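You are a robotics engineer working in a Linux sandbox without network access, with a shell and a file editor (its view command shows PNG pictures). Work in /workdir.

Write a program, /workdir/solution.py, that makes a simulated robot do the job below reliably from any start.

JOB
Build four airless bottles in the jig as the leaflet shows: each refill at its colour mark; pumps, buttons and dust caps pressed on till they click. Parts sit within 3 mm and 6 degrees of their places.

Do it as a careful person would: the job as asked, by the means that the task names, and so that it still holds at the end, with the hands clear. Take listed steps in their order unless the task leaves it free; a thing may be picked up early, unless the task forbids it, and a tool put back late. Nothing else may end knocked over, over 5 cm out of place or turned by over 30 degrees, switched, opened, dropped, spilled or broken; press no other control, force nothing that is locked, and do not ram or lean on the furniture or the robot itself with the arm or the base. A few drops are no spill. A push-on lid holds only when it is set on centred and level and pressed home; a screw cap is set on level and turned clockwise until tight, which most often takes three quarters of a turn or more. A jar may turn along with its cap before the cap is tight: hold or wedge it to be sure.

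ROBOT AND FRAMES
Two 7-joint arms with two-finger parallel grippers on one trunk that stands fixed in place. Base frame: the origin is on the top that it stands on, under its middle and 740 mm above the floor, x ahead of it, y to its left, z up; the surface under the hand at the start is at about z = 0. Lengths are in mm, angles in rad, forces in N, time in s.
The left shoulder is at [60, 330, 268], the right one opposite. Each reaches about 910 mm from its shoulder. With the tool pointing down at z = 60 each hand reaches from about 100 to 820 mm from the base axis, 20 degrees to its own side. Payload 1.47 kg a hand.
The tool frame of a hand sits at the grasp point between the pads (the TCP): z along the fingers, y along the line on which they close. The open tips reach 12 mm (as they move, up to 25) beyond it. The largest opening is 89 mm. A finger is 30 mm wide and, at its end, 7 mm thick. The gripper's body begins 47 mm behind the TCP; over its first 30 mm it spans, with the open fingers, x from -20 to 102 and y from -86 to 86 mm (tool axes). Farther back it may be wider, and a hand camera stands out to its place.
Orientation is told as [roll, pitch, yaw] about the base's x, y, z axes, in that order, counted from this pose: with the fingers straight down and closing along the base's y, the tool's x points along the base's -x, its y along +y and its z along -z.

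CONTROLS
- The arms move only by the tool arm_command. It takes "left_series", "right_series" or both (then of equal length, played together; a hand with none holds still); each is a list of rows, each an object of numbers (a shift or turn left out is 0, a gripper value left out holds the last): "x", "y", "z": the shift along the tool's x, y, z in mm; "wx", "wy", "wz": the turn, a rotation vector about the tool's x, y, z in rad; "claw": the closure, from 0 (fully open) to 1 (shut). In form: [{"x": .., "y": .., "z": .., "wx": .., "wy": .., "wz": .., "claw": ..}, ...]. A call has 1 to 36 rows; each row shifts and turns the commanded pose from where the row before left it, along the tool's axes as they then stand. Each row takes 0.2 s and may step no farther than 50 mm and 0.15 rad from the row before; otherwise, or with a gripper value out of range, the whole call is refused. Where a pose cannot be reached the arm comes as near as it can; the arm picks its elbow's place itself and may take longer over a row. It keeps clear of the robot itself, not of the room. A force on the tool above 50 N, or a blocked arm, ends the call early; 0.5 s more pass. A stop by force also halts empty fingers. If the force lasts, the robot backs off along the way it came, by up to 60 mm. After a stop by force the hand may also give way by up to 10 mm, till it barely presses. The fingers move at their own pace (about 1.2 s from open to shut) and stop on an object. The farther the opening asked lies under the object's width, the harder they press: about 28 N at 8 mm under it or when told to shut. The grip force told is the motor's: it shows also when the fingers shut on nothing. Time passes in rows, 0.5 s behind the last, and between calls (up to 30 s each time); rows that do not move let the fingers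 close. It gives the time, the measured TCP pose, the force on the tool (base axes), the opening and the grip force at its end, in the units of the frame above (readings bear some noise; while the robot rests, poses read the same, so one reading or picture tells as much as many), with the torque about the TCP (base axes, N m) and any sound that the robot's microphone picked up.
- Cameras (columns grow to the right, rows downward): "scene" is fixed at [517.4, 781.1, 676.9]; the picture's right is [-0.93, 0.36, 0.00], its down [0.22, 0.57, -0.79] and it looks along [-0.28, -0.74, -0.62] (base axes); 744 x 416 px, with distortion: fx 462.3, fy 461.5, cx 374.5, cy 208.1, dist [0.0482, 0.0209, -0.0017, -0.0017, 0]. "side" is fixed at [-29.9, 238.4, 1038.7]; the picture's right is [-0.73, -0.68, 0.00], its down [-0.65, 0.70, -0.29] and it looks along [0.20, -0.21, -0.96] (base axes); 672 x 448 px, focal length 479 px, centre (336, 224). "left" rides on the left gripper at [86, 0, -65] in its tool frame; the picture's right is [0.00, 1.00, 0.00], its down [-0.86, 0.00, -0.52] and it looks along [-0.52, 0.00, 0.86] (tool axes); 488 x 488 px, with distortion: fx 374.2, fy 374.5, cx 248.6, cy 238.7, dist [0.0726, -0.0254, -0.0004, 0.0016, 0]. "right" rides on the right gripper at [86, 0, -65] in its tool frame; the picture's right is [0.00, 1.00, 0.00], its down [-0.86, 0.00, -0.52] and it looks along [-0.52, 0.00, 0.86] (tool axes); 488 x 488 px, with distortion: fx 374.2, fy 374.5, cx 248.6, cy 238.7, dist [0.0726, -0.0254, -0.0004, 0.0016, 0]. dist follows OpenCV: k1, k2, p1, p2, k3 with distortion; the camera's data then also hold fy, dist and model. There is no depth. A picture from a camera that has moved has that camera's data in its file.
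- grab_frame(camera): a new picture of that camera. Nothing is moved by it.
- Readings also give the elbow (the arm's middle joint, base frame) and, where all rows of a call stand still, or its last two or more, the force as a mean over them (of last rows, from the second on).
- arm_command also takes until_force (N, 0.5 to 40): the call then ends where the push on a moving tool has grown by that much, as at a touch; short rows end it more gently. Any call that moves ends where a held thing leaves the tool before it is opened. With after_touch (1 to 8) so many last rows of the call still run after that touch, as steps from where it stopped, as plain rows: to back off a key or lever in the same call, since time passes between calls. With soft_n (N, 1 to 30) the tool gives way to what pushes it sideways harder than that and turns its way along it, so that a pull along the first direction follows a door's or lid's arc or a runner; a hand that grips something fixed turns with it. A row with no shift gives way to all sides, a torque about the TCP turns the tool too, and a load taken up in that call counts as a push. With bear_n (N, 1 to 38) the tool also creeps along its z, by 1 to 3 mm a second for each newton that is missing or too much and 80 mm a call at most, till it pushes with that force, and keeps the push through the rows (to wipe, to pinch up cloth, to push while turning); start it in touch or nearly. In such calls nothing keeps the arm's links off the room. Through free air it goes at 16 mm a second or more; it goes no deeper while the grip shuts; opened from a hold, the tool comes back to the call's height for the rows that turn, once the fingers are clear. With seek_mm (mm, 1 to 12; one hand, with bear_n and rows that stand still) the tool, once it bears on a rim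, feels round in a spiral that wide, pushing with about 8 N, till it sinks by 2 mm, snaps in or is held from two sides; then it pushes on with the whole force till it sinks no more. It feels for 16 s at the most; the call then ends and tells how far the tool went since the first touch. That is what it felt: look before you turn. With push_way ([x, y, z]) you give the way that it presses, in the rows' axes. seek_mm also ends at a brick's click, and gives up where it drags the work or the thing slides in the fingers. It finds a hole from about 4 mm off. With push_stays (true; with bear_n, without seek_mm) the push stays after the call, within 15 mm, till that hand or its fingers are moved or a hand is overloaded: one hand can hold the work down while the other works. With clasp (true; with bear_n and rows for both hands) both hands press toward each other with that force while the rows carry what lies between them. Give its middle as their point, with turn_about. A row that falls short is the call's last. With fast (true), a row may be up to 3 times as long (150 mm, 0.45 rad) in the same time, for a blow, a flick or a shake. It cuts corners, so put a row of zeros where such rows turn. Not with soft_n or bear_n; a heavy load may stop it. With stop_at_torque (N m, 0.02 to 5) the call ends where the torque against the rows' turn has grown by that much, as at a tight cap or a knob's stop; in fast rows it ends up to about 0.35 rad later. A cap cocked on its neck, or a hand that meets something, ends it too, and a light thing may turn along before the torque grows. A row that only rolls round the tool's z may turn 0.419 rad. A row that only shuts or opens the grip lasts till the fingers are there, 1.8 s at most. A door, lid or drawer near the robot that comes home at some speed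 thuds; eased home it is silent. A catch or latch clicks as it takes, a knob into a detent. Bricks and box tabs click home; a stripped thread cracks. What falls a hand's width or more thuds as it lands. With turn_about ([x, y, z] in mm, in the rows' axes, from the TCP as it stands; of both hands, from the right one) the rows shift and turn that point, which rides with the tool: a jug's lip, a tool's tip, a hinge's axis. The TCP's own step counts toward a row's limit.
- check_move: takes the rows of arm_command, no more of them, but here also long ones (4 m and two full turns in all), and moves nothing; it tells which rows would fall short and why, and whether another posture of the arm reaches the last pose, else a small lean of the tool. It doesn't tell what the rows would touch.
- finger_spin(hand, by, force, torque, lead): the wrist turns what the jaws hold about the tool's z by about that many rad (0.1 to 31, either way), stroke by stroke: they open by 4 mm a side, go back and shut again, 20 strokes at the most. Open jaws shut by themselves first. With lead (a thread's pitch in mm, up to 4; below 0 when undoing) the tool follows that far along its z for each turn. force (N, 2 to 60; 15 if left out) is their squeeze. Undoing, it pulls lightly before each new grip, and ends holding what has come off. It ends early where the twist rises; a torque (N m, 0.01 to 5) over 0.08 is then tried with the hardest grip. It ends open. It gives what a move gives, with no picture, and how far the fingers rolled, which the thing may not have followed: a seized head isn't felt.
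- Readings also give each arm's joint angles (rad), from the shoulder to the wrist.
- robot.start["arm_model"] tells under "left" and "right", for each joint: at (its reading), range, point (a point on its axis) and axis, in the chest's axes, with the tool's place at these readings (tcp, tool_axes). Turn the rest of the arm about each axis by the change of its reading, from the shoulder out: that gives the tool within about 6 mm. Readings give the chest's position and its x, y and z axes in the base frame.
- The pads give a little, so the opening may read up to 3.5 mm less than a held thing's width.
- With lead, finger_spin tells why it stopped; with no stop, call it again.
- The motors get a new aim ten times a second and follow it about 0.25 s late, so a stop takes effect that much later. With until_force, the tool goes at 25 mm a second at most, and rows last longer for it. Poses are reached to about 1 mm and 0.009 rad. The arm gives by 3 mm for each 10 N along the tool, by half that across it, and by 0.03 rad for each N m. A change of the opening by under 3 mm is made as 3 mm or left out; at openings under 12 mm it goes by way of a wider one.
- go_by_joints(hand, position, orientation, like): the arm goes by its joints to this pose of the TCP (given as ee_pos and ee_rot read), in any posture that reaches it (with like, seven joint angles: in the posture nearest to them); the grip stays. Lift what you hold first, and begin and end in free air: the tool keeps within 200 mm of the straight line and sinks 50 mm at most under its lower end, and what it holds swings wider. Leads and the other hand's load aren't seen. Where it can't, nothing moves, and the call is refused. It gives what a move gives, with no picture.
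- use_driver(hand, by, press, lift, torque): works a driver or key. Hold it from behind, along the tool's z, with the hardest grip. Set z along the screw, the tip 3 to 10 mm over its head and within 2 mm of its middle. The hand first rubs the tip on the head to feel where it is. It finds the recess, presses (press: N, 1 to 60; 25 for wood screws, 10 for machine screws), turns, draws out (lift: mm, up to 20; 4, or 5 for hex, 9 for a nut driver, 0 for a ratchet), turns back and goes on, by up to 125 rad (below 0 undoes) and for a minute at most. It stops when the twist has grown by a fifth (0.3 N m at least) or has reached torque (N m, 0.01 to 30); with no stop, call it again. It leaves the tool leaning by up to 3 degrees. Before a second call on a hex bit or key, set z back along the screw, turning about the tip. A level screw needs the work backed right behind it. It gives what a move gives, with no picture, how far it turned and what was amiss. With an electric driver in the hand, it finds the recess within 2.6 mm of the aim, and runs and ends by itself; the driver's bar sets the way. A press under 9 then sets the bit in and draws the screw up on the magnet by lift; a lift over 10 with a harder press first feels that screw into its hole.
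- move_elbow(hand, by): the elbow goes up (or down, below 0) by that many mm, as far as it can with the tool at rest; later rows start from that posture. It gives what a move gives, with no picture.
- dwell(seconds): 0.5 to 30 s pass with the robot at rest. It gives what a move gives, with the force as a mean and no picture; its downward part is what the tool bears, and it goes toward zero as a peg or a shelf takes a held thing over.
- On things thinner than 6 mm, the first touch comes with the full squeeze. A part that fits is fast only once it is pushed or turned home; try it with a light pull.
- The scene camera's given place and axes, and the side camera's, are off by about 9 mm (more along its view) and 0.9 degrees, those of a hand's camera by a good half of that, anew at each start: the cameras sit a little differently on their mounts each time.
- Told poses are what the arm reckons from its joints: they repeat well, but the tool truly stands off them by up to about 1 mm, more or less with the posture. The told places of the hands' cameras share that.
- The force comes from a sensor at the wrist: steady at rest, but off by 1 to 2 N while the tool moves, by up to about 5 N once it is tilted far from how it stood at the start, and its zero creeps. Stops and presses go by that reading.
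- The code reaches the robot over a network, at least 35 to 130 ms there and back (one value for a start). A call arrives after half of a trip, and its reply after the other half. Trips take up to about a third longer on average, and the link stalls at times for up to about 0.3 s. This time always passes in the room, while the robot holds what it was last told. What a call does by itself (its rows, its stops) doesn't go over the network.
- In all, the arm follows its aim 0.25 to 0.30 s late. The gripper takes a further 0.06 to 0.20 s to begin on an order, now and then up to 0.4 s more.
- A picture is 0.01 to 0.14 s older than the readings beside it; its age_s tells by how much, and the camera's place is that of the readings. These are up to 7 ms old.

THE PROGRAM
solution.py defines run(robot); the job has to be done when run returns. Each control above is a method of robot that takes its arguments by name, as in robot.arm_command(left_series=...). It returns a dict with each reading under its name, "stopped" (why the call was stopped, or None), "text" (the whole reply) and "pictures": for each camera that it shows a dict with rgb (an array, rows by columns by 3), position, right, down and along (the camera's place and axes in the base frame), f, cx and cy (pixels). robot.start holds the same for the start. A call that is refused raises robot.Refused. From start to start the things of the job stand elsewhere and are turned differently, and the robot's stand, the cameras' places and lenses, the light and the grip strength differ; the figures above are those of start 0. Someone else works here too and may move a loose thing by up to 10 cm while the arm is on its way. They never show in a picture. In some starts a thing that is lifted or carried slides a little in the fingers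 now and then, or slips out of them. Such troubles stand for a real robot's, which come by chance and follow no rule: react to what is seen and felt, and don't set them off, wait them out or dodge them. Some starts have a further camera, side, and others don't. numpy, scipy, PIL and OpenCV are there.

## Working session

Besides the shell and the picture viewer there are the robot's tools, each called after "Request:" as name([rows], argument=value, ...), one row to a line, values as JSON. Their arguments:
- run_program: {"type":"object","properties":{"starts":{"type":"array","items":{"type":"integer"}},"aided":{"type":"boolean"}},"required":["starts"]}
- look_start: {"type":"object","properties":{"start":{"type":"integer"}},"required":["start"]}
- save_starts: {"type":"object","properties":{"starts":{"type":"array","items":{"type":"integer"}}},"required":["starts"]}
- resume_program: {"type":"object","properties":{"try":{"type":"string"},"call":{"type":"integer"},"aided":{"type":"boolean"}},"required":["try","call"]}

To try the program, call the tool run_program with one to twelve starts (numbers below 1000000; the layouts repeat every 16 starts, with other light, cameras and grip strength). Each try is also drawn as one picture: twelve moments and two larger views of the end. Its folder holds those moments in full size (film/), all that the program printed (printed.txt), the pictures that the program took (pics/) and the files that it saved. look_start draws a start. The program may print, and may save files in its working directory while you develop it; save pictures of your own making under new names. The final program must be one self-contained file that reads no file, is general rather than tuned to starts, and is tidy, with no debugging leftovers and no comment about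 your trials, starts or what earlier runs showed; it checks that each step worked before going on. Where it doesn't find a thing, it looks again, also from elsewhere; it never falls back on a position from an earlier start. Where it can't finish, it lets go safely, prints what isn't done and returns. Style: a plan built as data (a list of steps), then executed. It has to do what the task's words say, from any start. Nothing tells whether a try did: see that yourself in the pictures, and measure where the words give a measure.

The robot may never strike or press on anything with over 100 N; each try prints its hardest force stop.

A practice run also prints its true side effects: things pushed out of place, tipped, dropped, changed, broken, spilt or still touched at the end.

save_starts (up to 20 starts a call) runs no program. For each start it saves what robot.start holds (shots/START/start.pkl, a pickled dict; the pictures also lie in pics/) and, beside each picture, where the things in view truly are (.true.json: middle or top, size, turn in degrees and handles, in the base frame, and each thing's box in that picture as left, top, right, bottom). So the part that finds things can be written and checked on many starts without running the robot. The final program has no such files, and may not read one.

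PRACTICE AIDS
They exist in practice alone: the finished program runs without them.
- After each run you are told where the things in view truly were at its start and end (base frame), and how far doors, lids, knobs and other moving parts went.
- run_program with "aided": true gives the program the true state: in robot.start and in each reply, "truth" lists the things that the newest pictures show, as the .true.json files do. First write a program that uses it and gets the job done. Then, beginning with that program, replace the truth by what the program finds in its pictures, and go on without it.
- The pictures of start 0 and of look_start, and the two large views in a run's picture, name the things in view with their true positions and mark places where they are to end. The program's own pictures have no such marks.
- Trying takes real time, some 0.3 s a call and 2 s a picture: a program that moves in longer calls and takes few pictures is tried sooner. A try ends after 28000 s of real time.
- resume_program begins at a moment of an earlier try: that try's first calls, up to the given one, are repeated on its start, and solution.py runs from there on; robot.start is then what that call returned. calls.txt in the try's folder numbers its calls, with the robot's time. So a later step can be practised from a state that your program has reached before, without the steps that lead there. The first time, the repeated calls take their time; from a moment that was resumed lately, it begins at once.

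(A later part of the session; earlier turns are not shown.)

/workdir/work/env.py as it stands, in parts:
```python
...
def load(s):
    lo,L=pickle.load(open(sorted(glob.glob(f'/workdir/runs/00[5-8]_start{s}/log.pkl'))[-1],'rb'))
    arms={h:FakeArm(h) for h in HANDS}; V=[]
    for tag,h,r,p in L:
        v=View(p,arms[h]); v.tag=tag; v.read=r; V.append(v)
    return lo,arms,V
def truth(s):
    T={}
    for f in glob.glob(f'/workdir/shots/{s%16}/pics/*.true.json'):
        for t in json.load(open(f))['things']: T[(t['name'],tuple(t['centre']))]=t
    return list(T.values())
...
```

```bash
cd /workdir && cat src/a_head.py src/b_kin.py src/c_world.py
```

```text
"""Build four airless bottles in the jig, in the leaflet's order.

The hand cameras are calibrated on the jig and find the loose parts from above. The plan is a list
of steps, one for each part; a step finds the part again, stands it up if need be, carries it to its
bottle, seats it and checks the result. Lengths are in mm, angles in rad, forces in N, and poses
are 4 x 4 matrices in the base frame.
"""
import itertools
import math
from dataclasses import dataclass, field

import cv2
import numpy as np
from scipy import ndimage, optimize
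from scipy.spatial.transform import Rotation

HANDS = ("left", "right")
EX, EY, UP = np.eye(3)


class Trouble(Exception):
    """Something did not work out; the step may be tried again."""


# ------------------------------------------------------------------------------------ geometry

def unit(v):
    v = np.asarray(v, float)
    return v / np.maximum(np.linalg.norm(v, axis=-1, keepdims=True), 1e-12)


def turn(rotvec):
    return Rotation.from_rotvec(rotvec).as_matrix()


def rotvec(matrix):
    return Rotation.from_matrix(matrix).as_rotvec()


def pose(axes=np.eye(3), origin=(0, 0, 0)):
    out = np.eye(4)
    out[:3, :3], out[:3, 3] = axes, origin
    return out


def moved(frame, shift):
    return pose(frame[:3, :3], frame[:3, 3] + shift)


def place(frame, points):
    return np.asarray(points, float) @ frame[:3, :3].T + frame[:3, 3]


def inverse(frame):
    return pose(frame[:3, :3].T, -frame[:3, :3].T @ frame[:3, 3])


def between(a, b, share):
    """The pose that lies this share of the way from a to b."""
    return pose(a[:3, :3] @ turn(share * rotvec(a[:3, :3].T @ b[:3, :3])), a[:3, 3] + share * (b[:3, 3] - a[:3, 3]))


def angle(a, b):
    return math.acos(np.clip(unit(a) @ unit(b), -1, 1))


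def swing(a, b):
    """The smallest rotation that takes direction a to direction b."""
    axis = np.cross(a, b)
    return turn(angle(a, b) * unit(axis if np.linalg.norm(axis) > 1e-9 else across(a)[0]))


def across(axis):
    """Two unit vectors at right angles to the axis and to each other."""
    u = unit(np.cross(axis, EX if abs(axis[0]) < 0.8 else EY))
    return u, np.cross(axis, u)


FINGERS_DOWN = np.diag([-1.0, 1.0, -1.0])


def tool_axes(yaw, tilt=0.0):
    """Fingers down, turned by yaw, then tilted about the closing line (above 0 lifts the camera's side)."""
    return turn(yaw * UP) @ turn(tilt * EY) @ FINGERS_DOWN


# ---------------------------------------------------------------------------------- the arms' shape
# All of it is given for the right arm, stretched upward on its foot. The left arm is its mirror image.

FOOT = np.array([60.0, -330.0, 0.0])
JOINT_POINTS = np.array([[0, 0, 268], [0, 0, 268], [0, 0, 561], [52.5, 0, 561], [-25, 0, 903.5], [-25, 0, 903.5], [-101, 0, 1000.5]])
TOOL_AT_ZERO = pose(np.diag([-1.0, -1.0, 1.0]), [-101, 0, 1150.4])
JOINT_LOW = np.array([-3.054, -2.024, -3.054, -0.052, -3.054, -1.658, -3.054])
JOINT_HIGH = np.array([3.054, 2.059, 3.054, 3.159, 3.054, 3.106, 3.054])
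JOINT_MARGIN = np.array([0.1, 0.1, 0.1, 0.04, 0.1, 0.1, 0.12])
MIRROR = {"right": np.eye(4), "left": np.diag([1.0, -1.0, 1.0, 1.0])}
CAMERA_MOUNT = pose(np.array([[0, 1, 0], [-0.8562, 0, -0.5166], [-0.5166, 0, 0.8562]]).T, [86.3, 0, -64.2])

# Capsules round the links: link, one end, other end, radius.
LINK_CAPSULES = [
    (0, (0, 0, 0), (0, 0, 150), 50), (1, (0, 0, 200), (0, 0, 268), 54),
    (2, (0, 68, 268), (0, 68, 365), 54), (2, (0, 0, 375), (0, 0, 375), 50),
    (3, (0, 0, 440), (5, 0, 500), 46), (3, (52, 32, 561), (52, -40, 561), 52),
    (4, (52, -78, 561), (-20, -68, 648), 50), (4, (-25, -10, 655), (-25, 0, 755), 46),
    (5, (-25, -25, 800), (-25, -52, 903), 42), (6, (-25, 22, 903), (-101, 0, 913), 46),
    (6, (-62, 0, 950), (-62, 0, 950), 38), (6, (-101, 0, 950), (-101, 0, 985), 44)]


def link_balls():
    balls = []
    for link, a, b, radius in LINK_CAPSULES:
        count = 1 + math.ceil(np.linalg.norm(np.subtract(b, a)) / 45)
        balls += [(link, *centre, radius) for centre in np.linspace(a, b, count)]
    balls = np.array(balls)
    return balls[:, 0].astype(int), balls[:, 1:4], balls[:, 4]


BALL_LINK, BALL_CENTRE, BALL_RADIUS = link_balls()


def tip_reach(opening):
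    """How far the fingertips stand beyond the TCP at this opening."""
    return float(np.interp(opening, [0, 15, 35, 50, 62, 75, 89], [24.2, 25, 24.7, 23.2, 21, 17.5, 12]))


def gripper_balls(opening):
    """Balls (x, y, z, radius) in the tool frame that cover the gripper and its camera."""
    tip, half = tip_reach(opening), opening / 2
    knuckle_y = np.interp(opening, [0, 35, 45, 89], [46, 61, 66, 78])
    knuckle_z = np.interp(opening, [0, 35, 45, 89], [-44, -47, -51, -68])
    side = [(x, half + 3.5, tip - back, 4) for x in (-11.5, -4, 4, 11.5) for back in (3.7, 10)]
    side += [(x, half + 6.8, tip - back, 7.5) for x in (-8, 0, 8) for back in (19, 32)]
    side += [(0, half + 11, tip - 44, 12), (0, (half + 11 + knuckle_y) / 2, (tip - 44 + knuckle_z) / 2, 12), (0, knuckle_y, knuckle_z, 13)]
    side += [(x, y, -58, 14) for x in (-11, 11) for y in (14, 42)]
    side += [(0, 29, -80, 31), (0, 22, -115, 37), (-47, 8, -93, 17), (-47, 8, -111, 17)]
    middle = [(96, 0, -84, 24), (66, 0, -106, 13), (48, 0, -118, 13)]
    return np.array(side + [(x, -y, z, r) for x, y, z, r in side] + middle, float)


def axis_turns(index, angles):
    """Rotation matrices about z (even joints) or y (odd joints)."""
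    cos, sin = np.cos(angles), np.sin(angles)
    out = np.tile(np.eye(3), (len(angles), 1, 1))
    i, j = (0, 1) if index % 2 == 0 else (2, 0)
    out[:, i, i], out[:, j, j], out[:, j, i], out[:, i, j] = cos, cos, sin, -sin
    return out


def link_frames(hand, postures):
    """For each posture, the motions of the foot and the seven links away from the stretched pose."""
    postures = np.atleast_2d(postures)
    frames = np.empty((len(postures), 8, 4, 4))
    frames[:, 0] = MIRROR[hand] @ pose(origin=FOOT)
    for i, point in enumerate(JOINT_POINTS):
        joint = np.tile(np.eye(4), (len(postures), 1, 1))
        joint[:, :3, :3] = axis_turns(i, postures[:, i])
        joint[:, :3, 3] = point - joint[:, :3, :3] @ point
        frames[:, i + 1] = frames[:, i] @ joint
    return frames


def tool_poses(hand, frames):
    return frames[:, 7] @ TOOL_AT_ZERO @ MIRROR[hand]


def tool_pose(hand, posture):
    return tool_poses(hand, link_frames(hand, posture))[0]


def postures_for(hand, target):
    """Postures within the joint limits that reach the target, one set for each angle of the last joint."""
    last = pose(origin=-FOOT) @ MIRROR[hand] @ target @ MIRROR[hand] @ inverse(TOOL_AT_ZERO)
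    q7 = np.tile(np.arange(-2.92, 2.93, 0.04), 2)
    wrist_axes = last[:3, :3] @ axis_turns(6, -q7)
    reach = place(last, JOINT_POINTS[6]) - wrist_axes @ (JOINT_POINTS[6] - JOINT_POINTS[5]) - JOINT_POINTS[0]
    upper, fore = JOINT_POINTS[3] - JOINT_POINTS[0], JOINT_POINTS[5] - JOINT_POINTS[3]
    bend = ((reach ** 2).sum(1) - upper @ upper - fore @ fore) / (2 * np.linalg.norm(upper) * np.linalg.norm(fore))
    q4 = angle(upper, fore) + np.arccos(np.clip(bend, -1, 1))
    elbow = axis_turns(3, q4)
    line, line_now, hinge = unit(upper + elbow @ fore), unit(reach), wrist_axes[:, :, 1]
    along = (elbow[:, :, 2] * line).sum(1)
    aside = elbow[:, :, 2] - along[:, None] * line
    hinge_along = (hinge * line_now).sum(1)
    hinge_aside = hinge - hinge_along[:, None] * line_now
    cos = -along * hinge_along / np.maximum(np.linalg.norm(aside, axis=1) * np.linalg.norm(hinge_aside, axis=1), 1e-9)
    sin = np.sqrt(np.clip(1 - cos ** 2, 0, 1)) * np.repeat([1, -1], len(q7) // 2)
    aside_now = cos[:, None] * unit(hinge_aside) + sin[:, None] * np.cross(line_now, unit(hinge_aside))
    arm = np.stack([line_now, aside_now, np.cross(line_now, aside_now)], 2) @ np.stack([line, unit(aside), np.cross(line, unit(aside))], 1)
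    wrist = (arm @ elbow).transpose(0, 2, 1) @ wrist_axes
    found = np.column_stack([
        np.arctan2(arm[:, 1, 2], arm[:, 0, 2]), np.arccos(np.clip(arm[:, 2, 2], -1, 1)), np.arctan2(arm[:, 2, 1], -arm[:, 2, 0]),
        q4, np.arctan2(-wrist[:, 0, 1], wrist[:, 1, 1]), np.arctan2(-wrist[:, 2, 0], wrist[:, 2, 2]), q7])
    found = found[(bend < 0.985) & (bend > -1) & (abs(cos) <= 1)]
    flipped = found * [1, -1, 1, 1, 1, 1, 1] - np.pi * np.sign(found) * [1, 0, 1, 0, 0, 0, 0]
    found = np.vstack([found, flipped])
    return found[within_limits(found)]


def within_limits(postures, share=1.0):
    return ((postures > JOINT_LOW + share * JOINT_MARGIN) & (postures < JOINT_HIGH - share * JOINT_MARGIN)).all(-1)


def follow(hand, posture, target):
    """The postures passed when the tool goes straight to the target with least joint motion; None if it can't."""
    start = tool_pose(hand, posture)
    length = np.linalg.norm(target[:3, 3] - start[:3, 3]) + 200 * np.linalg.norm(rotvec(start[:3, :3].T @ target[:3, :3]))
    count, path = max(1, math.ceil(length / 12)), [np.array(posture, float)]
    handed = np.linalg.det(MIRROR[hand])
    for i in range(1, count + 1):
        aim, q = between(start, target, i / count), path[-1]
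        for _ in range(2):
            frames = link_frames(hand, q)
            now = tool_poses(hand, frames)[0]
            axes = handed * np.array([frames[0, j, :3, 2 - j % 2] for j in range(7)])
            points = np.array([place(frames[0, j], JOINT_POINTS[j]) for j in range(7)])
            jacobian = np.vstack([np.cross(axes, now[:3, 3] - points).T, 200 * axes.T])
            error = np.r_[aim[:3, 3] - now[:3, 3], 200 * rotvec(aim[:3, :3] @ now[:3, :3].T)]
            q = q + jacobian.T @ np.linalg.solve(jacobian @ jacobian.T + 4 * np.eye(6), error)
        if np.linalg.norm(error) > 4 or not within_limits(q, 0.3) or abs(q - path[-1]).max() > 0.3:
            return None
        path.append(q)


# ------------------------------------------------------------------------------ parts and workplace

@dataclass(frozen=True)
class Shape:
    """A round part. Heights count from its lower end as it stands in the bottle."""
    name: str
    bands: tuple        # radius, lower and upper height of each cylinder that it is made of
    grip: tuple         # the heights between which it may be gripped

    @property
    def radius(self):
        return self.bands[0][0]

    @property
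    def height(self):
        return self.bands[-1][2]


SHELL = Shape("shell", ((16, 0, 74),), (0, 74))
REFILL = Shape("refill", ((13, 0, 70), (7.5, 70, 80)), (0, 70))
PUMP = Shape("pump", ((16, 0, 18), (13, 18, 25), (3, 25, 36)), (0, 18))
BUTTON = Shape("button", ((11.5, 0, 17),), (0, 17))
CAP = Shape("dust cap", ((16, 0, 33),), (0, 33))


@dataclass(eq=False)
class Part:
    shape: Shape
    foot: np.ndarray
    axis: np.ndarray
    colour: str = None
    score: float = 0.0

    def at(self, height):
        return self.foot + height * self.axis

    @property
    def centre(self):
        return self.at(self.shape.height / 2)

    def carried(self, motion):
        return Part(self.shape, place(motion, self.foot), motion[:3, :3] @ self.axis, self.colour, self.score)

    def gap(self, points):
        offset = points - self.foot
        along = offset @ self.axis
        aside = np.sqrt(np.maximum((offset ** 2).sum(-1) - along ** 2, 0))
        return np.min([corner_gap(aside - r, np.maximum(low - along, along - high)) for r, low, high in self.shape.bands], 0)

    def balls(self):
        radius, height = self.shape.radius, self.shape.height
        return np.array([[*self.at(h), radius] for h in np.linspace(radius / 2, height - radius / 2, 2 + int(height // 20))])


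def corner_gap(*overhangs):
    """Distance from a box-like body, given how far a point lies beyond each of its faces."""
    return np.sqrt(sum(np.maximum(o, 0) ** 2 for o in overhangs)) + np.minimum(np.max(overhangs, 0), 0)


def box_gap(points, frame, low, high):
    local = place(inverse(frame), points)
    return corner_gap(*np.moveaxis(np.maximum(np.subtract(low, local), local - high), -1, 0))


MAT_SIZE, MAT_TOP = np.array([320.0, 880.0]), 10.0
WALL_BEYOND_MAT = np.array([215.0, 185.0])
JIG_LOW, JIG_HIGH = np.array([-45.5, -127.5, -26.2]), np.array([32.0, 127.5, 0.0])
JIG_TOP = 36.2


@dataclass
class World:
    mat_low: np.ndarray
    mat_high: np.ndarray
    jig: np.ndarray = None          # frame on its top, amid the holes; y runs along the row
    leaflet: np.ndarray = None      # frame amid its lower edge; y along that edge, z up the sheet
    loose: list = field(default_factory=list)
    fitted: list = field(default_factory=list)

    def floor(self, points):
        on_mat = ((points[..., :2] > self.mat_low) & (points[..., :2] < self.mat_high)).all(-1)
        return MAT_TOP * on_mat

    def room_gap(self, points):
        """Distance to the table, the mat, the walls, the leaflet, the jig and the robot's trunk."""
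        x, y, z = np.moveaxis(points, -1, 0)
        gaps = [z, box_gap(points, np.eye(4), [*self.mat_low, -50], [*self.mat_high, MAT_TOP]),
                self.mat_high[0] + WALL_BEYOND_MAT[0] - x, y - self.mat_low[1] + WALL_BEYOND_MAT[1],
                self.mat_high[1] + WALL_BEYOND_MAT[1] + 100 - y,
                corner_gap(np.hypot(x, y) - 50, z - 130), np.hypot(x + 20 + 0.2 * z, y) - 45]
        if self.leaflet is None:
            gaps.append(corner_gap(0.85 * (self.mat_high[0] - x) + 0.52 * z, z - 300))
        else:
            gaps.append(box_gap(points, self.leaflet, LEAFLET_LOW, LEAFLET_HIGH))
        if self.jig is not None:
            gaps.append(box_gap(points, self.jig, JIG_LOW, JIG_HIGH))
        return np.min(gaps, 0)

    def gap(self, points, ignore=()):
        out = self.room_gap(points)
        for part in self.loose + self.fitted:
            near = ((points - part.centre) ** 2).sum(-1) < 150 ** 2
            if part not in ignore and near.any():
                out[near] = np.minimum(out[near], part.gap(points[near]))
        return out


def ball_margin(radius):
    """The room that a ball of the robot needs round its middle."""
    return radius + np.clip(0.3 * radius, 1, 12)
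```

```bash
cd /workdir && cat src/d_arm.py src/e_view.py
```

```text
# -------------------------------------------------------------------------------------- the arms

HOME = np.array([0.0, -0.3, 0.0, 1.9, 0.0, 1.4, 0.0])
JOINT_COST = np.array([1.0, 1.0, 0.7, 0.7, 0.5, 0.4, 0.15])
WIDEST = 89.0


class Rig:
    """The robot with its latest readings."""

    def __init__(self, robot, world):
        self.robot, self.world, self.state = robot, world, dict(robot.start)
        self.arms = {hand: Arm(self, hand) for hand in HANDS}

    def call(self, control, **arguments):
        reply = getattr(self.robot, control)(**arguments)
        self.state.update(reply)
        return reply


class Arm:
    def __init__(self, rig, hand):
        self.rig, self.world, self.hand = rig, rig.world, hand
        self.mount = CAMERA_MOUNT       # where the camera truly sits in the tool frame
        self.held = None                # the part in the fingers, in the tool frame
        self.random = np.random.default_rng(0)

    def reading(self, name):
        return np.array(self.rig.state[f"{self.hand}_{name}"], float)

    @property
    def other(self):
        return self.rig.arms[HANDS[1 - HANDS.index(self.hand)]]

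    @property
    def posture(self):
        return self.reading("joint angles")

    @property
    def opening(self):
        return float(self.reading("grip_width"))

    @property
    def tool(self):
        return pose(Rotation.from_euler("xyz", self.reading("ee_rot")).as_matrix() @ FINGERS_DOWN, self.reading("ee_pos"))

    def load(self):
        """Balls round the gripper and what it holds, in the tool frame."""
        balls = gripper_balls(self.opening)
        return balls if self.held is None else np.vstack([balls, self.held.balls()])

    def balls(self, postures, load):
        frames = link_frames(self.hand, postures)
        links, tools = frames[:, BALL_LINK], tool_poses(self.hand, frames)
        centres = np.concatenate([np.einsum("nbij,bj->nbi", links[..., :3, :3], BALL_CENTRE) + links[..., :3, 3],
                                  load[:, :3] @ tools[:, :3, :3].transpose(0, 2, 1) + tools[:, None, :3, 3]], 1)
        return centres, np.r_[BALL_RADIUS, load[:, 3]], np.r_[BALL_LINK, np.full(len(load), 7)]

    def clearance(self, postures, load, ignore=(), other=None):
        """For each posture, the room left over; other is the other arm's posture if not its present one."""
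        centres, radii, links = self.balls(postures, load)
        moving, outer, inner = links > 1, links > 4, links < 3
        gaps = [(self.world.gap(centres[:, moving], ignore) - ball_margin(radii[moving])).min(1)]
        theirs, their_radii, _ = self.other.balls(self.other.posture if other is None else other, self.other.load())
        for a, a_radii, b, b_radii, margin in ((centres[:, outer], radii[outer], centres[:, inner], radii[inner], 8),
                                               (centres[:, moving], radii[moving], theirs, their_radii, 20)):
            squares = (a ** 2).sum(-1)[:, :, None] + (b ** 2).sum(-1)[:, None] - 2 * a @ b.transpose(0, 2, 1)
            gaps.append((np.sqrt(np.maximum(squares, 0)) - a_radii[:, None] - b_radii).min((1, 2)) - margin)
        return np.min(gaps, 0)

    def best_postures(self, target, load, ignore=(), other=None):
        """Free postures at the target as (cost, posture), the most natural first."""
        found = postures_for(self.hand, target)
        cost = 0.5 * (found[:, 2] ** 2 + found[:, 4] ** 2) + 0.25 * abs(found - self.posture) @ JOINT_COST
        cost += 4 * np.maximum(0.3 - np.minimum(found - JOINT_LOW, JOINT_HIGH - found), 0).sum(1)
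        keep = np.argsort(cost)[:160]
        if not len(keep):
            return []
        room = self.clearance(found[keep], load, ignore, other)
        cost = cost[keep] + np.maximum(25 - room, 0) / 25
        return [(cost[i], found[keep[i]]) for i in np.argsort(cost) if room[i] > 0]

    def route(self, goal):
        """Postures to pass on a free way to the goal posture, or None."""
        start, load = self.posture, self.load()
        ends = self.clearance([start, goal], load)

        def free(a, b, wanted):
            way = np.linspace(a, b, 3 + int(abs(b - a) @ JOINT_COST / 0.04))
            from_ends = [abs(way - end) @ JOINT_COST for end in (start, goal)]
            needed = np.min([np.full(len(way), wanted)] + [room - 2 + 40 * far for room, far in zip(ends, from_ends)], 0)
            return all((self.clearance(way[i::4], load) > needed[i::4]).all() for i in (2, 0, 1, 3) if i < len(way))

        for wanted in (20, 6):
            if free(start, goal, wanted):
                return [goal]
            for spread in np.linspace(0.15, 1.2, 120):
                middle = (start + goal) / 2
                via = middle + self.random.uniform() * min(spread, 1) * (HOME - middle) * (JOINT_COST > 0.2) + spread * self.random.normal(size=7) / 2
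                if within_limits(via) and self.clearance(via, load)[0] > wanted and free(start, via, wanted) and free(via, goal, wanted):
                    return [via, goal]
        return None

    def go(self, goal):
        """Go by the joints to a posture, in legs short enough to keep to the checked way."""
        route = self.route(goal)
        if route is None:
            raise Trouble(f"the {self.hand} arm finds no free way")
        for corner in route:
            start = self.posture
            for leg in np.linspace(start, corner, 2 + int((abs(corner - start) * JOINT_COST ** 0.5).max() / 0.7))[1:]:
                target = tool_pose(self.hand, leg)
                try:
                    reply = self.rig.call("go_by_joints", hand=self.hand, position=target[:3, 3].tolist(), like=leg.tolist(),
                                          orientation=Rotation.from_matrix(target[:3, :3] @ FINGERS_DOWN).as_euler("xyz").tolist())
                except self.rig.robot.Refused as refusal:
                    raise Trouble(f"the {self.hand} arm's move was refused: {refusal}") from None
                self.expect_no_stop(reply)

    def reach(self, targets):
        """Go to the most natural of these tool poses."""
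        options = sorted((option for target in targets for option in self.best_postures(target, self.load())[:2]), key=lambda o: o[0])
        for _, posture in options[:4]:
            if self.route(posture) is not None:
                return self.go(posture)
        raise Trouble(f"the {self.hand} arm can't reach its aim")

    def expect_no_stop(self, reply):
        if reply["stopped"]:
            raise Trouble(f"the {self.hand} arm was {reply['stopped']}")

    def command(self, rows, **options):
        try:
            return self.rig.call("arm_command", **{f"{self.hand}_series": rows}, **options)
        except self.rig.robot.Refused as refusal:
            raise Trouble(f"the {self.hand} arm's move was refused: {refusal}") from None

    def rows_to(self, target, step):
        start = self.tool
        shift, spin = target[:3, 3] - start[:3, 3], rotvec(start[:3, :3].T @ target[:3, :3])
        count = min(34, max(1, math.ceil(np.linalg.norm(shift) / step), math.ceil(np.linalg.norm(spin) / 0.12)))
        return [dict(zip(("x", "y", "z", "wx", "wy", "wz"), map(float, np.r_[between(start, target, i / count)[:3, :3].T @ shift, spin] / count)))
                for i in range(count)]

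    def line(self, target, step=30.0):
        """Move the tool straight to the target through free air."""
        self.expect_no_stop(self.command(self.rows_to(target, step)))
        if np.linalg.norm(self.tool[:3, 3] - target[:3, 3]) > 8:
            raise Trouble(f"the {self.hand} arm fell short of its aim")

    def set_opening(self, opening):
        self.command([{"claw": float(np.clip(1 - opening / WIDEST, 0, 1))}])

    def picture(self):
        return self.rig.call("grab_frame", camera=self.hand)["pictures"][self.hand]


# -------------------------------------------------------------------------------------- pictures

COLOUR_HUES = {"pink": (318, 360), "green": (105, 165), "yellow": (38, 58), "blue": (200, 245)}
COLOUR_SATURATION = {"pink": 0.28, "green": 0.33, "yellow": 0.68, "blue": 0.42}


class View:
    """A picture with its camera. For a hand's camera, the pose follows that arm's calibration."""

    def __init__(self, picture, arm=None):
        self.arm, self.rgb = arm, np.ascontiguousarray(picture["rgb"], np.uint8)
        axes = np.column_stack([picture["right"], picture["down"], picture["along"]])
        self.told = pose(Rotation.from_matrix(axes).as_matrix(), picture["position"])
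        self.focal = np.array([picture["f"], picture.get("fy", picture["f"])])
        self.middle = np.array([picture["cx"], picture["cy"]])
        self.dist = np.array(picture.get("dist", np.zeros(5)), float)
        self.size = np.array(self.rgb.shape[1::-1])
        logs = np.log(cv2.GaussianBlur(self.rgb.astype(np.float32), (0, 0), 0.8) + 8)
        tints = cv2.GaussianBlur(logs[..., [1, 1]] - logs[..., [0, 2]], (0, 0), 0.9)
        self.tones = np.dstack([logs.mean(-1), tints])      # brightness, green over red, green over blue
        self.clear = np.ones(self.rgb.shape[:2], np.uint8)
        if arm is not None:
            self.opening = arm.opening
            self.hide_fingers(2.0)

    @property
    def tool(self):
        return self.told @ inverse(CAMERA_MOUNT)

    @property
    def frame(self):
        return self.told if self.arm is None else self.tool @ self.arm.mount

    @property
    def eye(self):
        return self.frame[:3, 3]

    def project(self, points, frame=None):
        local = place(inverse(self.frame if frame is None else frame), points)
        x, y = np.moveaxis(local[..., :2] / np.maximum(local[..., 2:], 1), -1, 0)
        k1, k2, p1, p2, k3 = self.dist
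        r2 = np.minimum(x * x + y * y, 1.5)
        gain = 1 + r2 * (k1 + r2 * (k2 + r2 * k3))
        bent = np.stack([x * gain + 2 * p1 * x * y + p2 * (r2 + 2 * x * x), y * gain + p1 * (r2 + 2 * y * y) + 2 * p2 * x * y], -1)
        return np.clip(bent * self.focal + self.middle, -5000, 5000)

    def rays(self, pixels):
        matrix = np.array([[self.focal[0], 0, self.middle[0]], [0, self.focal[1], self.middle[1]], [0, 0, 1]])
        flat = cv2.undistortPoints(np.array(pixels, float).reshape(-1, 1, 2), matrix, self.dist).reshape(-1, 2)
        return np.column_stack([flat, np.ones(len(flat))]) @ self.frame[:3, :3].T

    def on_level(self, pixels, height):
        rays = self.rays(pixels)
        return self.eye + rays * ((height - self.eye[2]) / np.minimum(rays[:, 2], -1e-3))[:, None]

    def sample(self, image, pixels):
        """The image's values at these pixels; 0 outside it."""
        flat = np.asarray(pixels, np.float32).reshape(-1, 2)
        padded = np.zeros((math.ceil(max(len(flat), 1) / 1000), 1000, 2), np.float32)
        padded.reshape(-1, 2)[:len(flat)] = flat
        values = cv2.remap(image, padded, None, cv2.INTER_LINEAR)
        return values.reshape(-1, *image.shape[2:])[:len(flat)].reshape(*np.shape(pixels)[:-1], *image.shape[2:])

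    def shows(self, pixels):
        return (self.sample(self.clear, pixels) > 0) & (pixels > 3).all(-1) & (pixels < self.size - 4).all(-1)

    def paint(self, image, points, value):
        """Fill the outline of a convex body."""
        points = np.asarray(points, float)
        points = points[place(inverse(self.frame), points)[:, 2] > 5]
        if len(points) > 2:
            cv2.fillConvexPoly(image, cv2.convexHull(np.round(8 * self.project(points)).astype(np.int32)), value, shift=3)

    def hide_fingers(self, margin):
        self.clear[:] = 1
        tip, half = tip_reach(self.opening), self.opening / 2
        for side, (width, thick, low, high) in itertools.product((-1, 1), ((15.5, 7, 39, 0), (15.5, 14, 39, 11), (9, 22, 60, 33))):
            corners = itertools.product((-width - margin, width + margin), (side * (half - margin), side * (half + thick + margin)), (tip - low, tip - high + margin))
            self.paint(self.clear, place(self.tool, list(corners)), 0)

    def coloured(self, colour):
        hue, saturation, value = np.moveaxis(cv2.cvtColor(cv2.GaussianBlur(self.rgb, (0, 0), 0.8).astype(np.float32) / 255, cv2.COLOR_RGB2HSV), -1, 0)
        low, high = COLOUR_HUES[colour]
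        return (hue >= low) & (hue <= high) & (saturation > COLOUR_SATURATION[colour]) & (value > 0.12) & (self.clear > 0)

    def edges(self, pixels, normals, reach):
        """For each pixel, how far along its normal the likeliest edge lies, and how strong that is (0 to 1)."""
        steps = np.arange(-math.ceil(reach) - 1.5, math.ceil(reach) + 1.6, 0.5)
        sideways = normals[:, ::-1] * [1, -1]
        lines = pixels[:, None] + steps[:, None] * normals[:, None]
        profile = np.mean([self.sample(self.tones, lines + s * sideways[:, None]) for s in (-1.5, 0, 1.5)], 0)
        slope = np.linalg.norm((profile[:, 2:] - profile[:, :-2]) * [1, 1.3, 1.3], axis=-1)
        before, peak, after = slope[:, :-2], slope[:, 1:-1], slope[:, 2:]
        offsets = steps[2:-2] + 0.25 * (after - before) / np.maximum(2 * peak - before - after, 1e-6)
        is_edge = (peak >= before) & (peak > after) & self.shows(lines)[:, 2:-2]
        strength = is_edge * peak ** 2 / (peak ** 2 + 0.035 ** 2)
        best = np.argmax(strength * peak ** 0.25 * np.exp(-0.5 * (steps[2:-2] / (0.6 * reach)) ** 2), 1)
        rows = np.arange(len(pixels))
        return np.where(is_edge, offsets, 0)[rows, best], strength[rows, best]


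def normals_of(view, points, tangents, frame=None):
    pixels = view.project(points, frame)
    way = unit(view.project(points + 0.1 * tangents, frame) - pixels)
    return pixels, way[:, ::-1] * [1, -1]


def fit_edges(views, outline, guess, spread, reaches, camera=None):
    """Fit a model's edges to the pictures and return its parameters.

    outline(view, parameters) gives points on the edges, their tangents and their weights, always as many;
    spread tells how far each parameter may lie from the guess; reaches are the search widths, round by
    round, in mm; camera(view, parameters), if given, is the camera's pose.
    """
    guess, spread = np.array(guess, float), np.array(spread, float)
    values, free = guess.copy(), np.flatnonzero(spread)
    for reach in reaches:
        matrix, vector = np.diag(spread[free] ** -2.0), (guess - values)[free] / spread[free] ** 2
        for view in views:
            frame = camera(view, values) if camera else view.frame
            points, tangents, weights = outline(view, values)
            pixels, normals = normals_of(view, points, tangents, frame)
            use = (weights > 0) & view.shows(pixels)
            if use.sum() < 6:
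                continue
            width = max(1.5, reach * view.focal[0] / np.linalg.norm(points[use].mean(0) - frame[:3, 3]))
            offsets, strength = view.edges(pixels[use], normals[use], width)
            slopes = np.zeros((use.sum(), len(free)))
            for column, i in enumerate(free):
                nudged = values + 1e-3 * np.eye(len(values))[i]
                shifted = view.project(outline(view, nudged)[0][use], camera(view, nudged) if camera else frame)
                slopes[:, column] = ((shifted - pixels[use]) * normals[use]).sum(1) / 1e-3
            trust = weights[use] * strength / (1 + (offsets / (0.45 * width)) ** 2) ** 2
            matrix, vector = matrix + slopes.T @ (trust[:, None] * slopes), vector + slopes.T @ (trust * offsets)
        values[free] += np.linalg.solve(matrix, vector)
    return values


def edge_match(views, outline, values):
    """The share of a model's edges that the pictures bear out."""
    found = total = 0.0
    for view in views:
        points, tangents, weights = outline(view, values)
        pixels, normals = normals_of(view, points, tangents)
        use = (weights > 0) & view.shows(pixels)
        if use.any():
            width = max(1.5, 0.8 * view.focal[0] / np.linalg.norm(points[use].mean(0) - view.eye))
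            offsets, strength = view.edges(pixels[use], normals[use], width)
            found += (weights[use] * strength * np.exp(-(offsets / width) ** 2)).sum()
            total += weights[use].sum()
    return found / (total + 3)


def segment(a, b, spacing):
    count = max(2, round(np.linalg.norm(np.subtract(b, a)) / spacing))
    return np.linspace(a, b, count + 2)[1:-1], np.tile(unit(np.subtract(b, a)), (count, 1))


def rectangle(low, high, height, spacing):
    corners = [(low[0], low[1], height), (high[0], low[1], height), (high[0], high[1], height), (low[0], high[1], height)]
    return [segment(a, b, spacing) for a, b in zip(corners, corners[1:] + corners[:1])]


def circle(centre, axis, radius, count):
    u, v = across(axis)
    angles = np.linspace(0, 2 * np.pi, count, endpoint=False)[:, None]
    return centre + radius * (np.cos(angles) * u + np.sin(angles) * v), np.cos(angles) * v - np.sin(angles) * u


def joined(pieces):
    return [np.concatenate(column) for column in zip(*pieces)]
```

```bash
cd /workdir && cat src/f_room.py work/env.py work/survey.py work/t_cal.py
```

```text
# ------------------------------------------------------------------------- the mat, jig and leaflet

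PITCH, MARK_X, MARK_SIZE, HOLE_MOUTH = 62.8, -33.0, np.array([11.0, 34.0]), 18.3
SLOTS = PITCH * (np.arange(4) - 1.5)
JIG_EDGES = joined(rectangle(JIG_LOW, JIG_HIGH, 0, 8) + [
    side for y in SLOTS for side in rectangle([MARK_X, y] - MARK_SIZE / 2, [MARK_X, y] + MARK_SIZE / 2, 0, 3.5)])


def level_frame(x, y, z, yaw):
    return pose(turn(yaw * UP), (x, y, z))


def find_marks(view):
    """The middles of the jig's colour marks in this view, by colour."""
    marks = {}
    for colour in COLOUR_HUES:
        for contour in cv2.findContours(view.coloured(colour).astype(np.uint8), cv2.RETR_EXTERNAL, cv2.CHAIN_APPROX_NONE)[0]:
            pixels = contour[:, 0].astype(float)
            if len(pixels) > 30 and view.shows(pixels + [0, 3]).all() and view.shows(pixels).all():
                flat = view.on_level(pixels, JIG_TOP)[:, :2].astype(np.float32)
                middle, size, _ = cv2.minAreaRect(flat)
                if (abs(np.sort(size) - MARK_SIZE) < [2.6, 4]).all() and cv2.contourArea(flat) > 0.78 * size[0] * size[1]:
                    marks.setdefault(colour, []).append(np.array([*middle, JIG_TOP]))
    return marks


def find_jig(views):
    """The jig's frame and its marks' colours in the order of the holes, or None."""
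    seen = [find_marks(view) for view in views]
    middles = {}
    for colour in COLOUR_HUES:
        spots = np.array([spot for marks in seen for spot in marks.get(colour, [])])
        if not len(spots):
            return None
        close = np.linalg.norm(spots[:, None] - spots, axis=-1) < 18
        middles[colour] = spots[close[close.sum(1).argmax()]].mean(0)
    order = sorted(middles, key=lambda colour: middles[colour][1])
    row = np.array([middles[colour] for colour in order])
    if abs(np.linalg.norm(np.diff(row, axis=0), axis=1) - PITCH).max() > 14:
        return None
    yaw = math.atan2(row[0, 0] - row[3, 0], row[3, 1] - row[0, 1])
    return level_frame(*(row.mean(0) - turn(yaw * UP) @ (MARK_X * EX)), yaw), order


def calibrate(views, jig, order):
    """Set the mounts of the hands' cameras from their views of the jig; returns the jig's frame."""
    def camera(view, values):
        error = values[4 + 6 * HANDS.index(view.arm.hand):][:6]
        return view.tool @ CAMERA_MOUNT @ pose(turn(error[3:] / 100), error[:3])

    def jig_frame(values):
        return jig @ level_frame(*values[:3], values[3] / 100)

    def outline(view, values):
        frame = jig_frame(values)
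        return place(frame, JIG_EDGES[0]), JIG_EDGES[1] @ frame[:3, :3].T, np.ones(len(JIG_EDGES[0]))

    def misses(values):
        return np.concatenate([view.project(place(jig_frame(values), mark), camera(view, values)) - pixel for view, mark, pixel in pairs] + [values / (spread + 0.01)])

    spread = np.array([20, 20, 0, 5] + 2 * [5, 5, 5, 1, 1, 1], float)
    pairs = [(view, [MARK_X, SLOTS[order.index(colour)], 0], view.project(spot)) for view in views for colour, spots in find_marks(view).items()
             for spot in spots if np.linalg.norm(spot - place(jig, [MARK_X, SLOTS[order.index(colour)], 0])) < 20]
    values = optimize.least_squares(misses, np.zeros(16), loss="soft_l1").x
    values = fit_edges(views, outline, values, spread, (2, 1.2, 0.8, 0.8), camera)
    for view in views:
        view.arm.mount = inverse(view.tool) @ camera(view, values)
    return jig_frame(values)
import sys,glob,pickle,time,json
for f in sorted(glob.glob('/workdir/src/[a-x]_*.py')): exec(compile(open(f).read(),f,'exec'))
np.set_printoptions(suppress=True,precision=2,linewidth=170)
class FakeArm:
    def __init__(s,h): s.hand=h; s.mount=CAMERA_MOUNT; s.opening=88.8
def load(s):
    lo,L=pickle.load(open(sorted(glob.glob(f'/workdir/runs/00[5-8]_start{s}/log.pkl'))[-1],'rb'))
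    arms={h:FakeArm(h) for h in HANDS}; V=[]
    for tag,h,r,p in L:
        v=View(p,arms[h]); v.tag=tag; v.read=r; V.append(v)
    return lo,arms,V
def truth(s):
    T={}
    for f in glob.glob(f'/workdir/shots/{s%16}/pics/*.true.json'):
        for t in json.load(open(f))['things']: T[(t['name'],tuple(t['centre']))]=t
    return list(T.values())
def montage(ims,cols,path='/workdir/work/m.png'):
    H=max(i.shape[0] for i in ims); W=max(i.shape[1] for i in ims); rows=(len(ims)+cols-1)//cols
    M=np.zeros((rows*H,cols*W,3),np.uint8)
    for k,i in enumerate(ims): M[k//cols*H:k//cols*H+i.shape[0],k%cols*W:k%cols*W+i.shape[1]]=i
    cv2.imwrite(path,M[:,:,::-1])
STARTS=[s for s in range(16) if glob.glob(f'/workdir/runs/00[5-8]_start{s}/log.pkl')]
import pickle
def proj0(p,X):
    R=np.array([p['right'],p['down'],p['along']],float); Y=(np.asarray(X,float)-p['position'])@R.T
    x=Y[...,0]/Y[...,2]; y=Y[...,1]/Y[...,2]
    k1,k2,p1,p2,k3=p.get('dist',[0]*5); r2=x*x+y*y; g=1+k1*r2+k2*r2*r2+k3*r2**3
    uv=np.stack([p['f']*x*g+p['cx'],p.get('fy',p['f'])*y*g+p['cy']],-1); uv[(Y[...,2]<1)|(r2>1.3)]=-1000
    return uv
def mat0(p):
    X,Y=np.meshgrid(np.arange(700,0,-2.),np.arange(700,-700,-2.),indexing='ij'); uv=proj0(p,np.stack([X,Y,0*X+10],-1)).astype(np.float32)
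    o=cv2.GaussianBlur(cv2.remap(p['rgb'],uv[...,0],uv[...,1],cv2.INTER_LINEAR),(0,0),1.5).astype(float)+4
    l=np.log(o); a=l[...,1]-l[...,0]; b=l[...,1]-l[...,2]
    core=(slice(130,250),slice(220,480)); v=o[core].mean(-1); d=(v<np.percentile(v,50))&(v>6)
    a0,b0=np.median(a[core][d]),np.median(b[core][d])
    m=(a>a0-0.1)&(abs(b-b0)<0.15)&(o.mean(-1)<2.2*np.median(v))&(o.mean(-1)>6)
    m=cv2.morphologyEx(m.astype(np.uint8),cv2.MORPH_OPEN,np.ones((7,7)))
    ys=np.where(m.sum(0)>25)[0]; xs=np.where(m.sum(1)>40)[0]
    return np.array([700-2*xs[-1],700-2*ys[-1]],float)
def eye_poses(target,dist,pitch,yaws):
    out=[]
    for yaw in yaws:
        T=pose(tool_axes(yaw,pitch)); C=T@CAMERA_MOUNT
        out.append(moved(T,target-dist*C[:3,2]-C[:3,3]))
    return out
def run(robot):
    lo=mat0(robot.start['pictures']['scene']); W=World(lo,lo+MAT_SIZE); rig=Rig(robot,W); log=[]
    def pic(tag,a):
        p=a.picture(); log.append((tag,a.hand,{k:v for k,v in rig.state.items() if k not in('pictures','text')},p))

    def park(a):
        y=W.mat_low[1]+40 if a.hand=='right' else W.mat_high[1]-40
        a.reach([pose(tool_axes(yaw),[330,np.clip(abs(y),400,480)*np.sign(y),480]) for yaw in np.arange(-3,3.2,.5)])
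    yaws=np.arange(-3,3.2,0.5)
    for h,cols in (('left',(4,3,2)),('right',(0,1))):
        a=rig.arms[h]; park(a.other)
        for n,c in enumerate(cols):
            for x in ((50,290),(290,50))[n%2]:
                try: a.reach(eye_poses(np.array([lo[0]+x,lo[1]+50+195*c,10]),400,0.54,yaws)); pic('survey',a)
                except Trouble as e: print('TROUBLE',e)
        J=np.array([lo[0]+100,lo[1]+440,36])
        for yaw in (0,1.57,3.14,-1.57):
            try: a.reach(eye_poses(J,270,0.1,[yaw-.3,yaw,yaw+.3])); pic('jig',a)
            except Trouble as e: print('TROUBLE',e)
    pickle.dump((lo,log),open('log.pkl','wb'))
exec(open('/workdir/work/env.py').read())
for s in STARTS:
    lo,arms,V=load(s); t=time.time()
    r=find_jig(V)
    if r is None: print(s,'no jig',[list(find_marks(v)) for v in V]); continue
    n=sum(len(find_marks(v)) for v in V)
    J=calibrate(V,*r)
    ol=lambda v,x:(place(J,JIG_EDGES[0]),JIG_EDGES[1]@J[:3,:3].T,np.ones(len(JIG_EDGES[0])))
    per=np.array([fit_edges([v],lambda v,x:(ol(v,x)[0]+x,)+ol(v,x)[1:],[0,0,0],[3,3,3],(1,1,.8)) for v in V if v.tag=='jig'])
    print(s,''.join(c[0] for c in r[1]),n,J[:3,3],round(rotvec(J[:3,:3])[2],4),'jig-mat',(J[:2,3]-lo).round(),*[np.r_[(inverse(CAMERA_MOUNT)@a.mount)[:3,3],57.3*rotvec((inverse(CAMERA_MOUNT)@a.mount)[:3,:3])].round(1) for a in arms.values()],round(edge_match([v for v in V if v.tag=='jig'],ol,0),2),abs(per).max(0),round(time.time()-t,1))
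```

```bash
cd /workdir && cat work/truthsum.py && python3 - <<'E'
import json,glob
f=sorted(glob.glob('shots/1/pics/*.true.json'))
print(f)
d=json.load(open(f[0])); print({k:v for k,v in d.items() if k!='things'}); print(d['things'][0])
exec(open('work/env.py').read())
for s in (1,2,3,4):
    print(s,[(t['name'],t['centre']) for t in truth(s)])
E
ls runs/004_start6 runs/004_start6/pics | head -30
```

```text
import json,glob,sys
for s in range(16):
    T={}
    for f in glob.glob(f'shots/{s}/pics/*.true.json'):
        for t in json.load(open(f))['things']:
            T[(t['name'],tuple(t['centre']))]=t
    print('start',s,len(T))
    for k in sorted(T):
        t=T[k]; print('  ',t['name'],t['centre'],t['size'],t['yaw'],t['tilt'],t['foot_top_z'], {a:b for a,b in t.items() if a not in('name','centre','size','yaw','tilt','foot_top_z','box')})
['shots/1/pics/000_left.true.json', 'shots/1/pics/000_right.true.json', 'shots/1/pics/000_scene.true.json', 'shots/1/pics/000_side.true.json']
{'time_s': 0.0}
{'name': 'outer shell', 'centre': [164.0, 224.0, 37.0], 'size': [32.0, 32.0, 74.0], 'yaw': 137.0, 'tilt': 0, 'foot_top_z': [0.0, 74.0]}
1 [('outer shell', [164.0, 224.0, 37.0]), ('serum refill', [382.0, 229.0, 50.0]), ('outer shell', [370.0, -178.0, 47.0]), ('serum refill', [238.0, 230.0, 50.0]), ('outer shell', [390.0, -81.0, 47.0]), ('serum refill', [431.0, 203.0, 50.0]), ('outer shell', [414.0, 142.0, 47.0]), ('serum refill', [330.0, 241.0, 50.0]), ('airless pump', [206.0, -39.0, 28.0]), ('push button', [207.0, -269.0, 19.0]), ('dust cap', [196.0, -473.0, 27.0]), ('airless pump', [391.0, 58.0, 28.0]), ('push button', [371.0, -473.0, 19.0]), ('dust cap', [492.0, -472.0, 27.0]), ('airless pump', [428.0, -129.0, 28.0]), ('push button', [495.0, -340.0, 19.0])]
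2 [('outer shell', [255.0, 382.0, 47.0]), ('serum refill', [346.0, 282.0, 50.0]), ('outer shell', [324.0, 220.0, 47.0]), ('serum refill', [163.0, 263.0, 40.0]), ('outer shell', [444.0, 154.0, 47.0]), ('serum refill', [434.0, 299.0, 50.0]), ('outer shell', [372.0, 16.0, 47.0]), ('serum refill', [317.0, 344.0, 50.0]), ('airless pump', [172.0, -52.0, 23.0]), ('push button', [207.0, -378.0, 19.0]), ('dust cap', [189.0, -294.0, 27.0]), ('airless pump', [485.0, 14.0, 28.0]), ('push button', [324.0, -331.0, 19.0]), ('dust cap', [433.0, -396.0, 27.0]), ('airless pump', [452.0, -127.0, 28.0]), ('push button', [375.0, -206.0, 19.0])]
3 [('outer shell', [158.0, 268.0, 37.0]), ('serum refill', [405.0, 374.0, 50.0]), ('outer shell', [378.0, 186.0, 47.0]), ('serum refill', [175.0, 407.0, 40.0]), ('outer shell', [447.0, 127.0, 47.0]), ('serum refill', [490.0, 371.0, 50.0]), ('outer shell', [385.0, 270.0, 47.0]), ('serum refill', [343.0, 392.0, 50.0]), ('airless pump', [167.0, 104.0, 22.0]), ('push button', [205.0, 25.0, 19.0]), ('dust cap', [251.0, -272.0, 27.0]), ('airless pump', [482.0, 9.0, 28.0]), ('push button', [349.0, -130.0, 19.0]), ('dust cap', [406.0, -264.0, 27.0]), ('airless pump', [394.0, 14.0, 28.0]), ('push button', [345.0, -205.0, 19.0])]
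4 [('outer shell', [207.0, 111.0, 47.0]), ('serum refill', [406.0, 364.0, 50.0]), ('outer shell', [431.0, 97.0, 47.0]), ('serum refill', [229.0, 441.0, 50.0]), ('outer shell', [385.0, 272.0, 47.0]), ('serum refill', [497.0, 395.0, 50.0]), ('outer shell', [271.0, 306.0, 47.0]), ('serum refill', [343.0, 393.0, 50.0]), ('airless pump', [207.0, -228.0, 28.0]), ('push button', [208.0, -61.0, 19.0]), ('dust cap', [217.0, -299.0, 27.0]), ('airless pump', [453.0, 175.0, 28.0]), ('push button', [363.0, -282.0, 19.0]), ('dust cap', [364.0, -228.0, 27.0]), ('airless pump', [380.0, 164.0, 28.0]), ('push button', [284.0, -115.0, 19.0])]
runs/004_start6:
calls.txt
film
film.png
log.pkl
pics
printed.txt
solution.py

runs/004_start6/pics:
000_left.json
000_left.png
000_right.json
000_right.png
000_scene.json
000_scene.png
000_side.json
000_side.png
003_left.json
003_left.png
005_left.json
005_left.png
008_left.json
008_left.png
010_left.json
010_left.png
012_left.json
012_left.png
015_left.json
015_left.png
```

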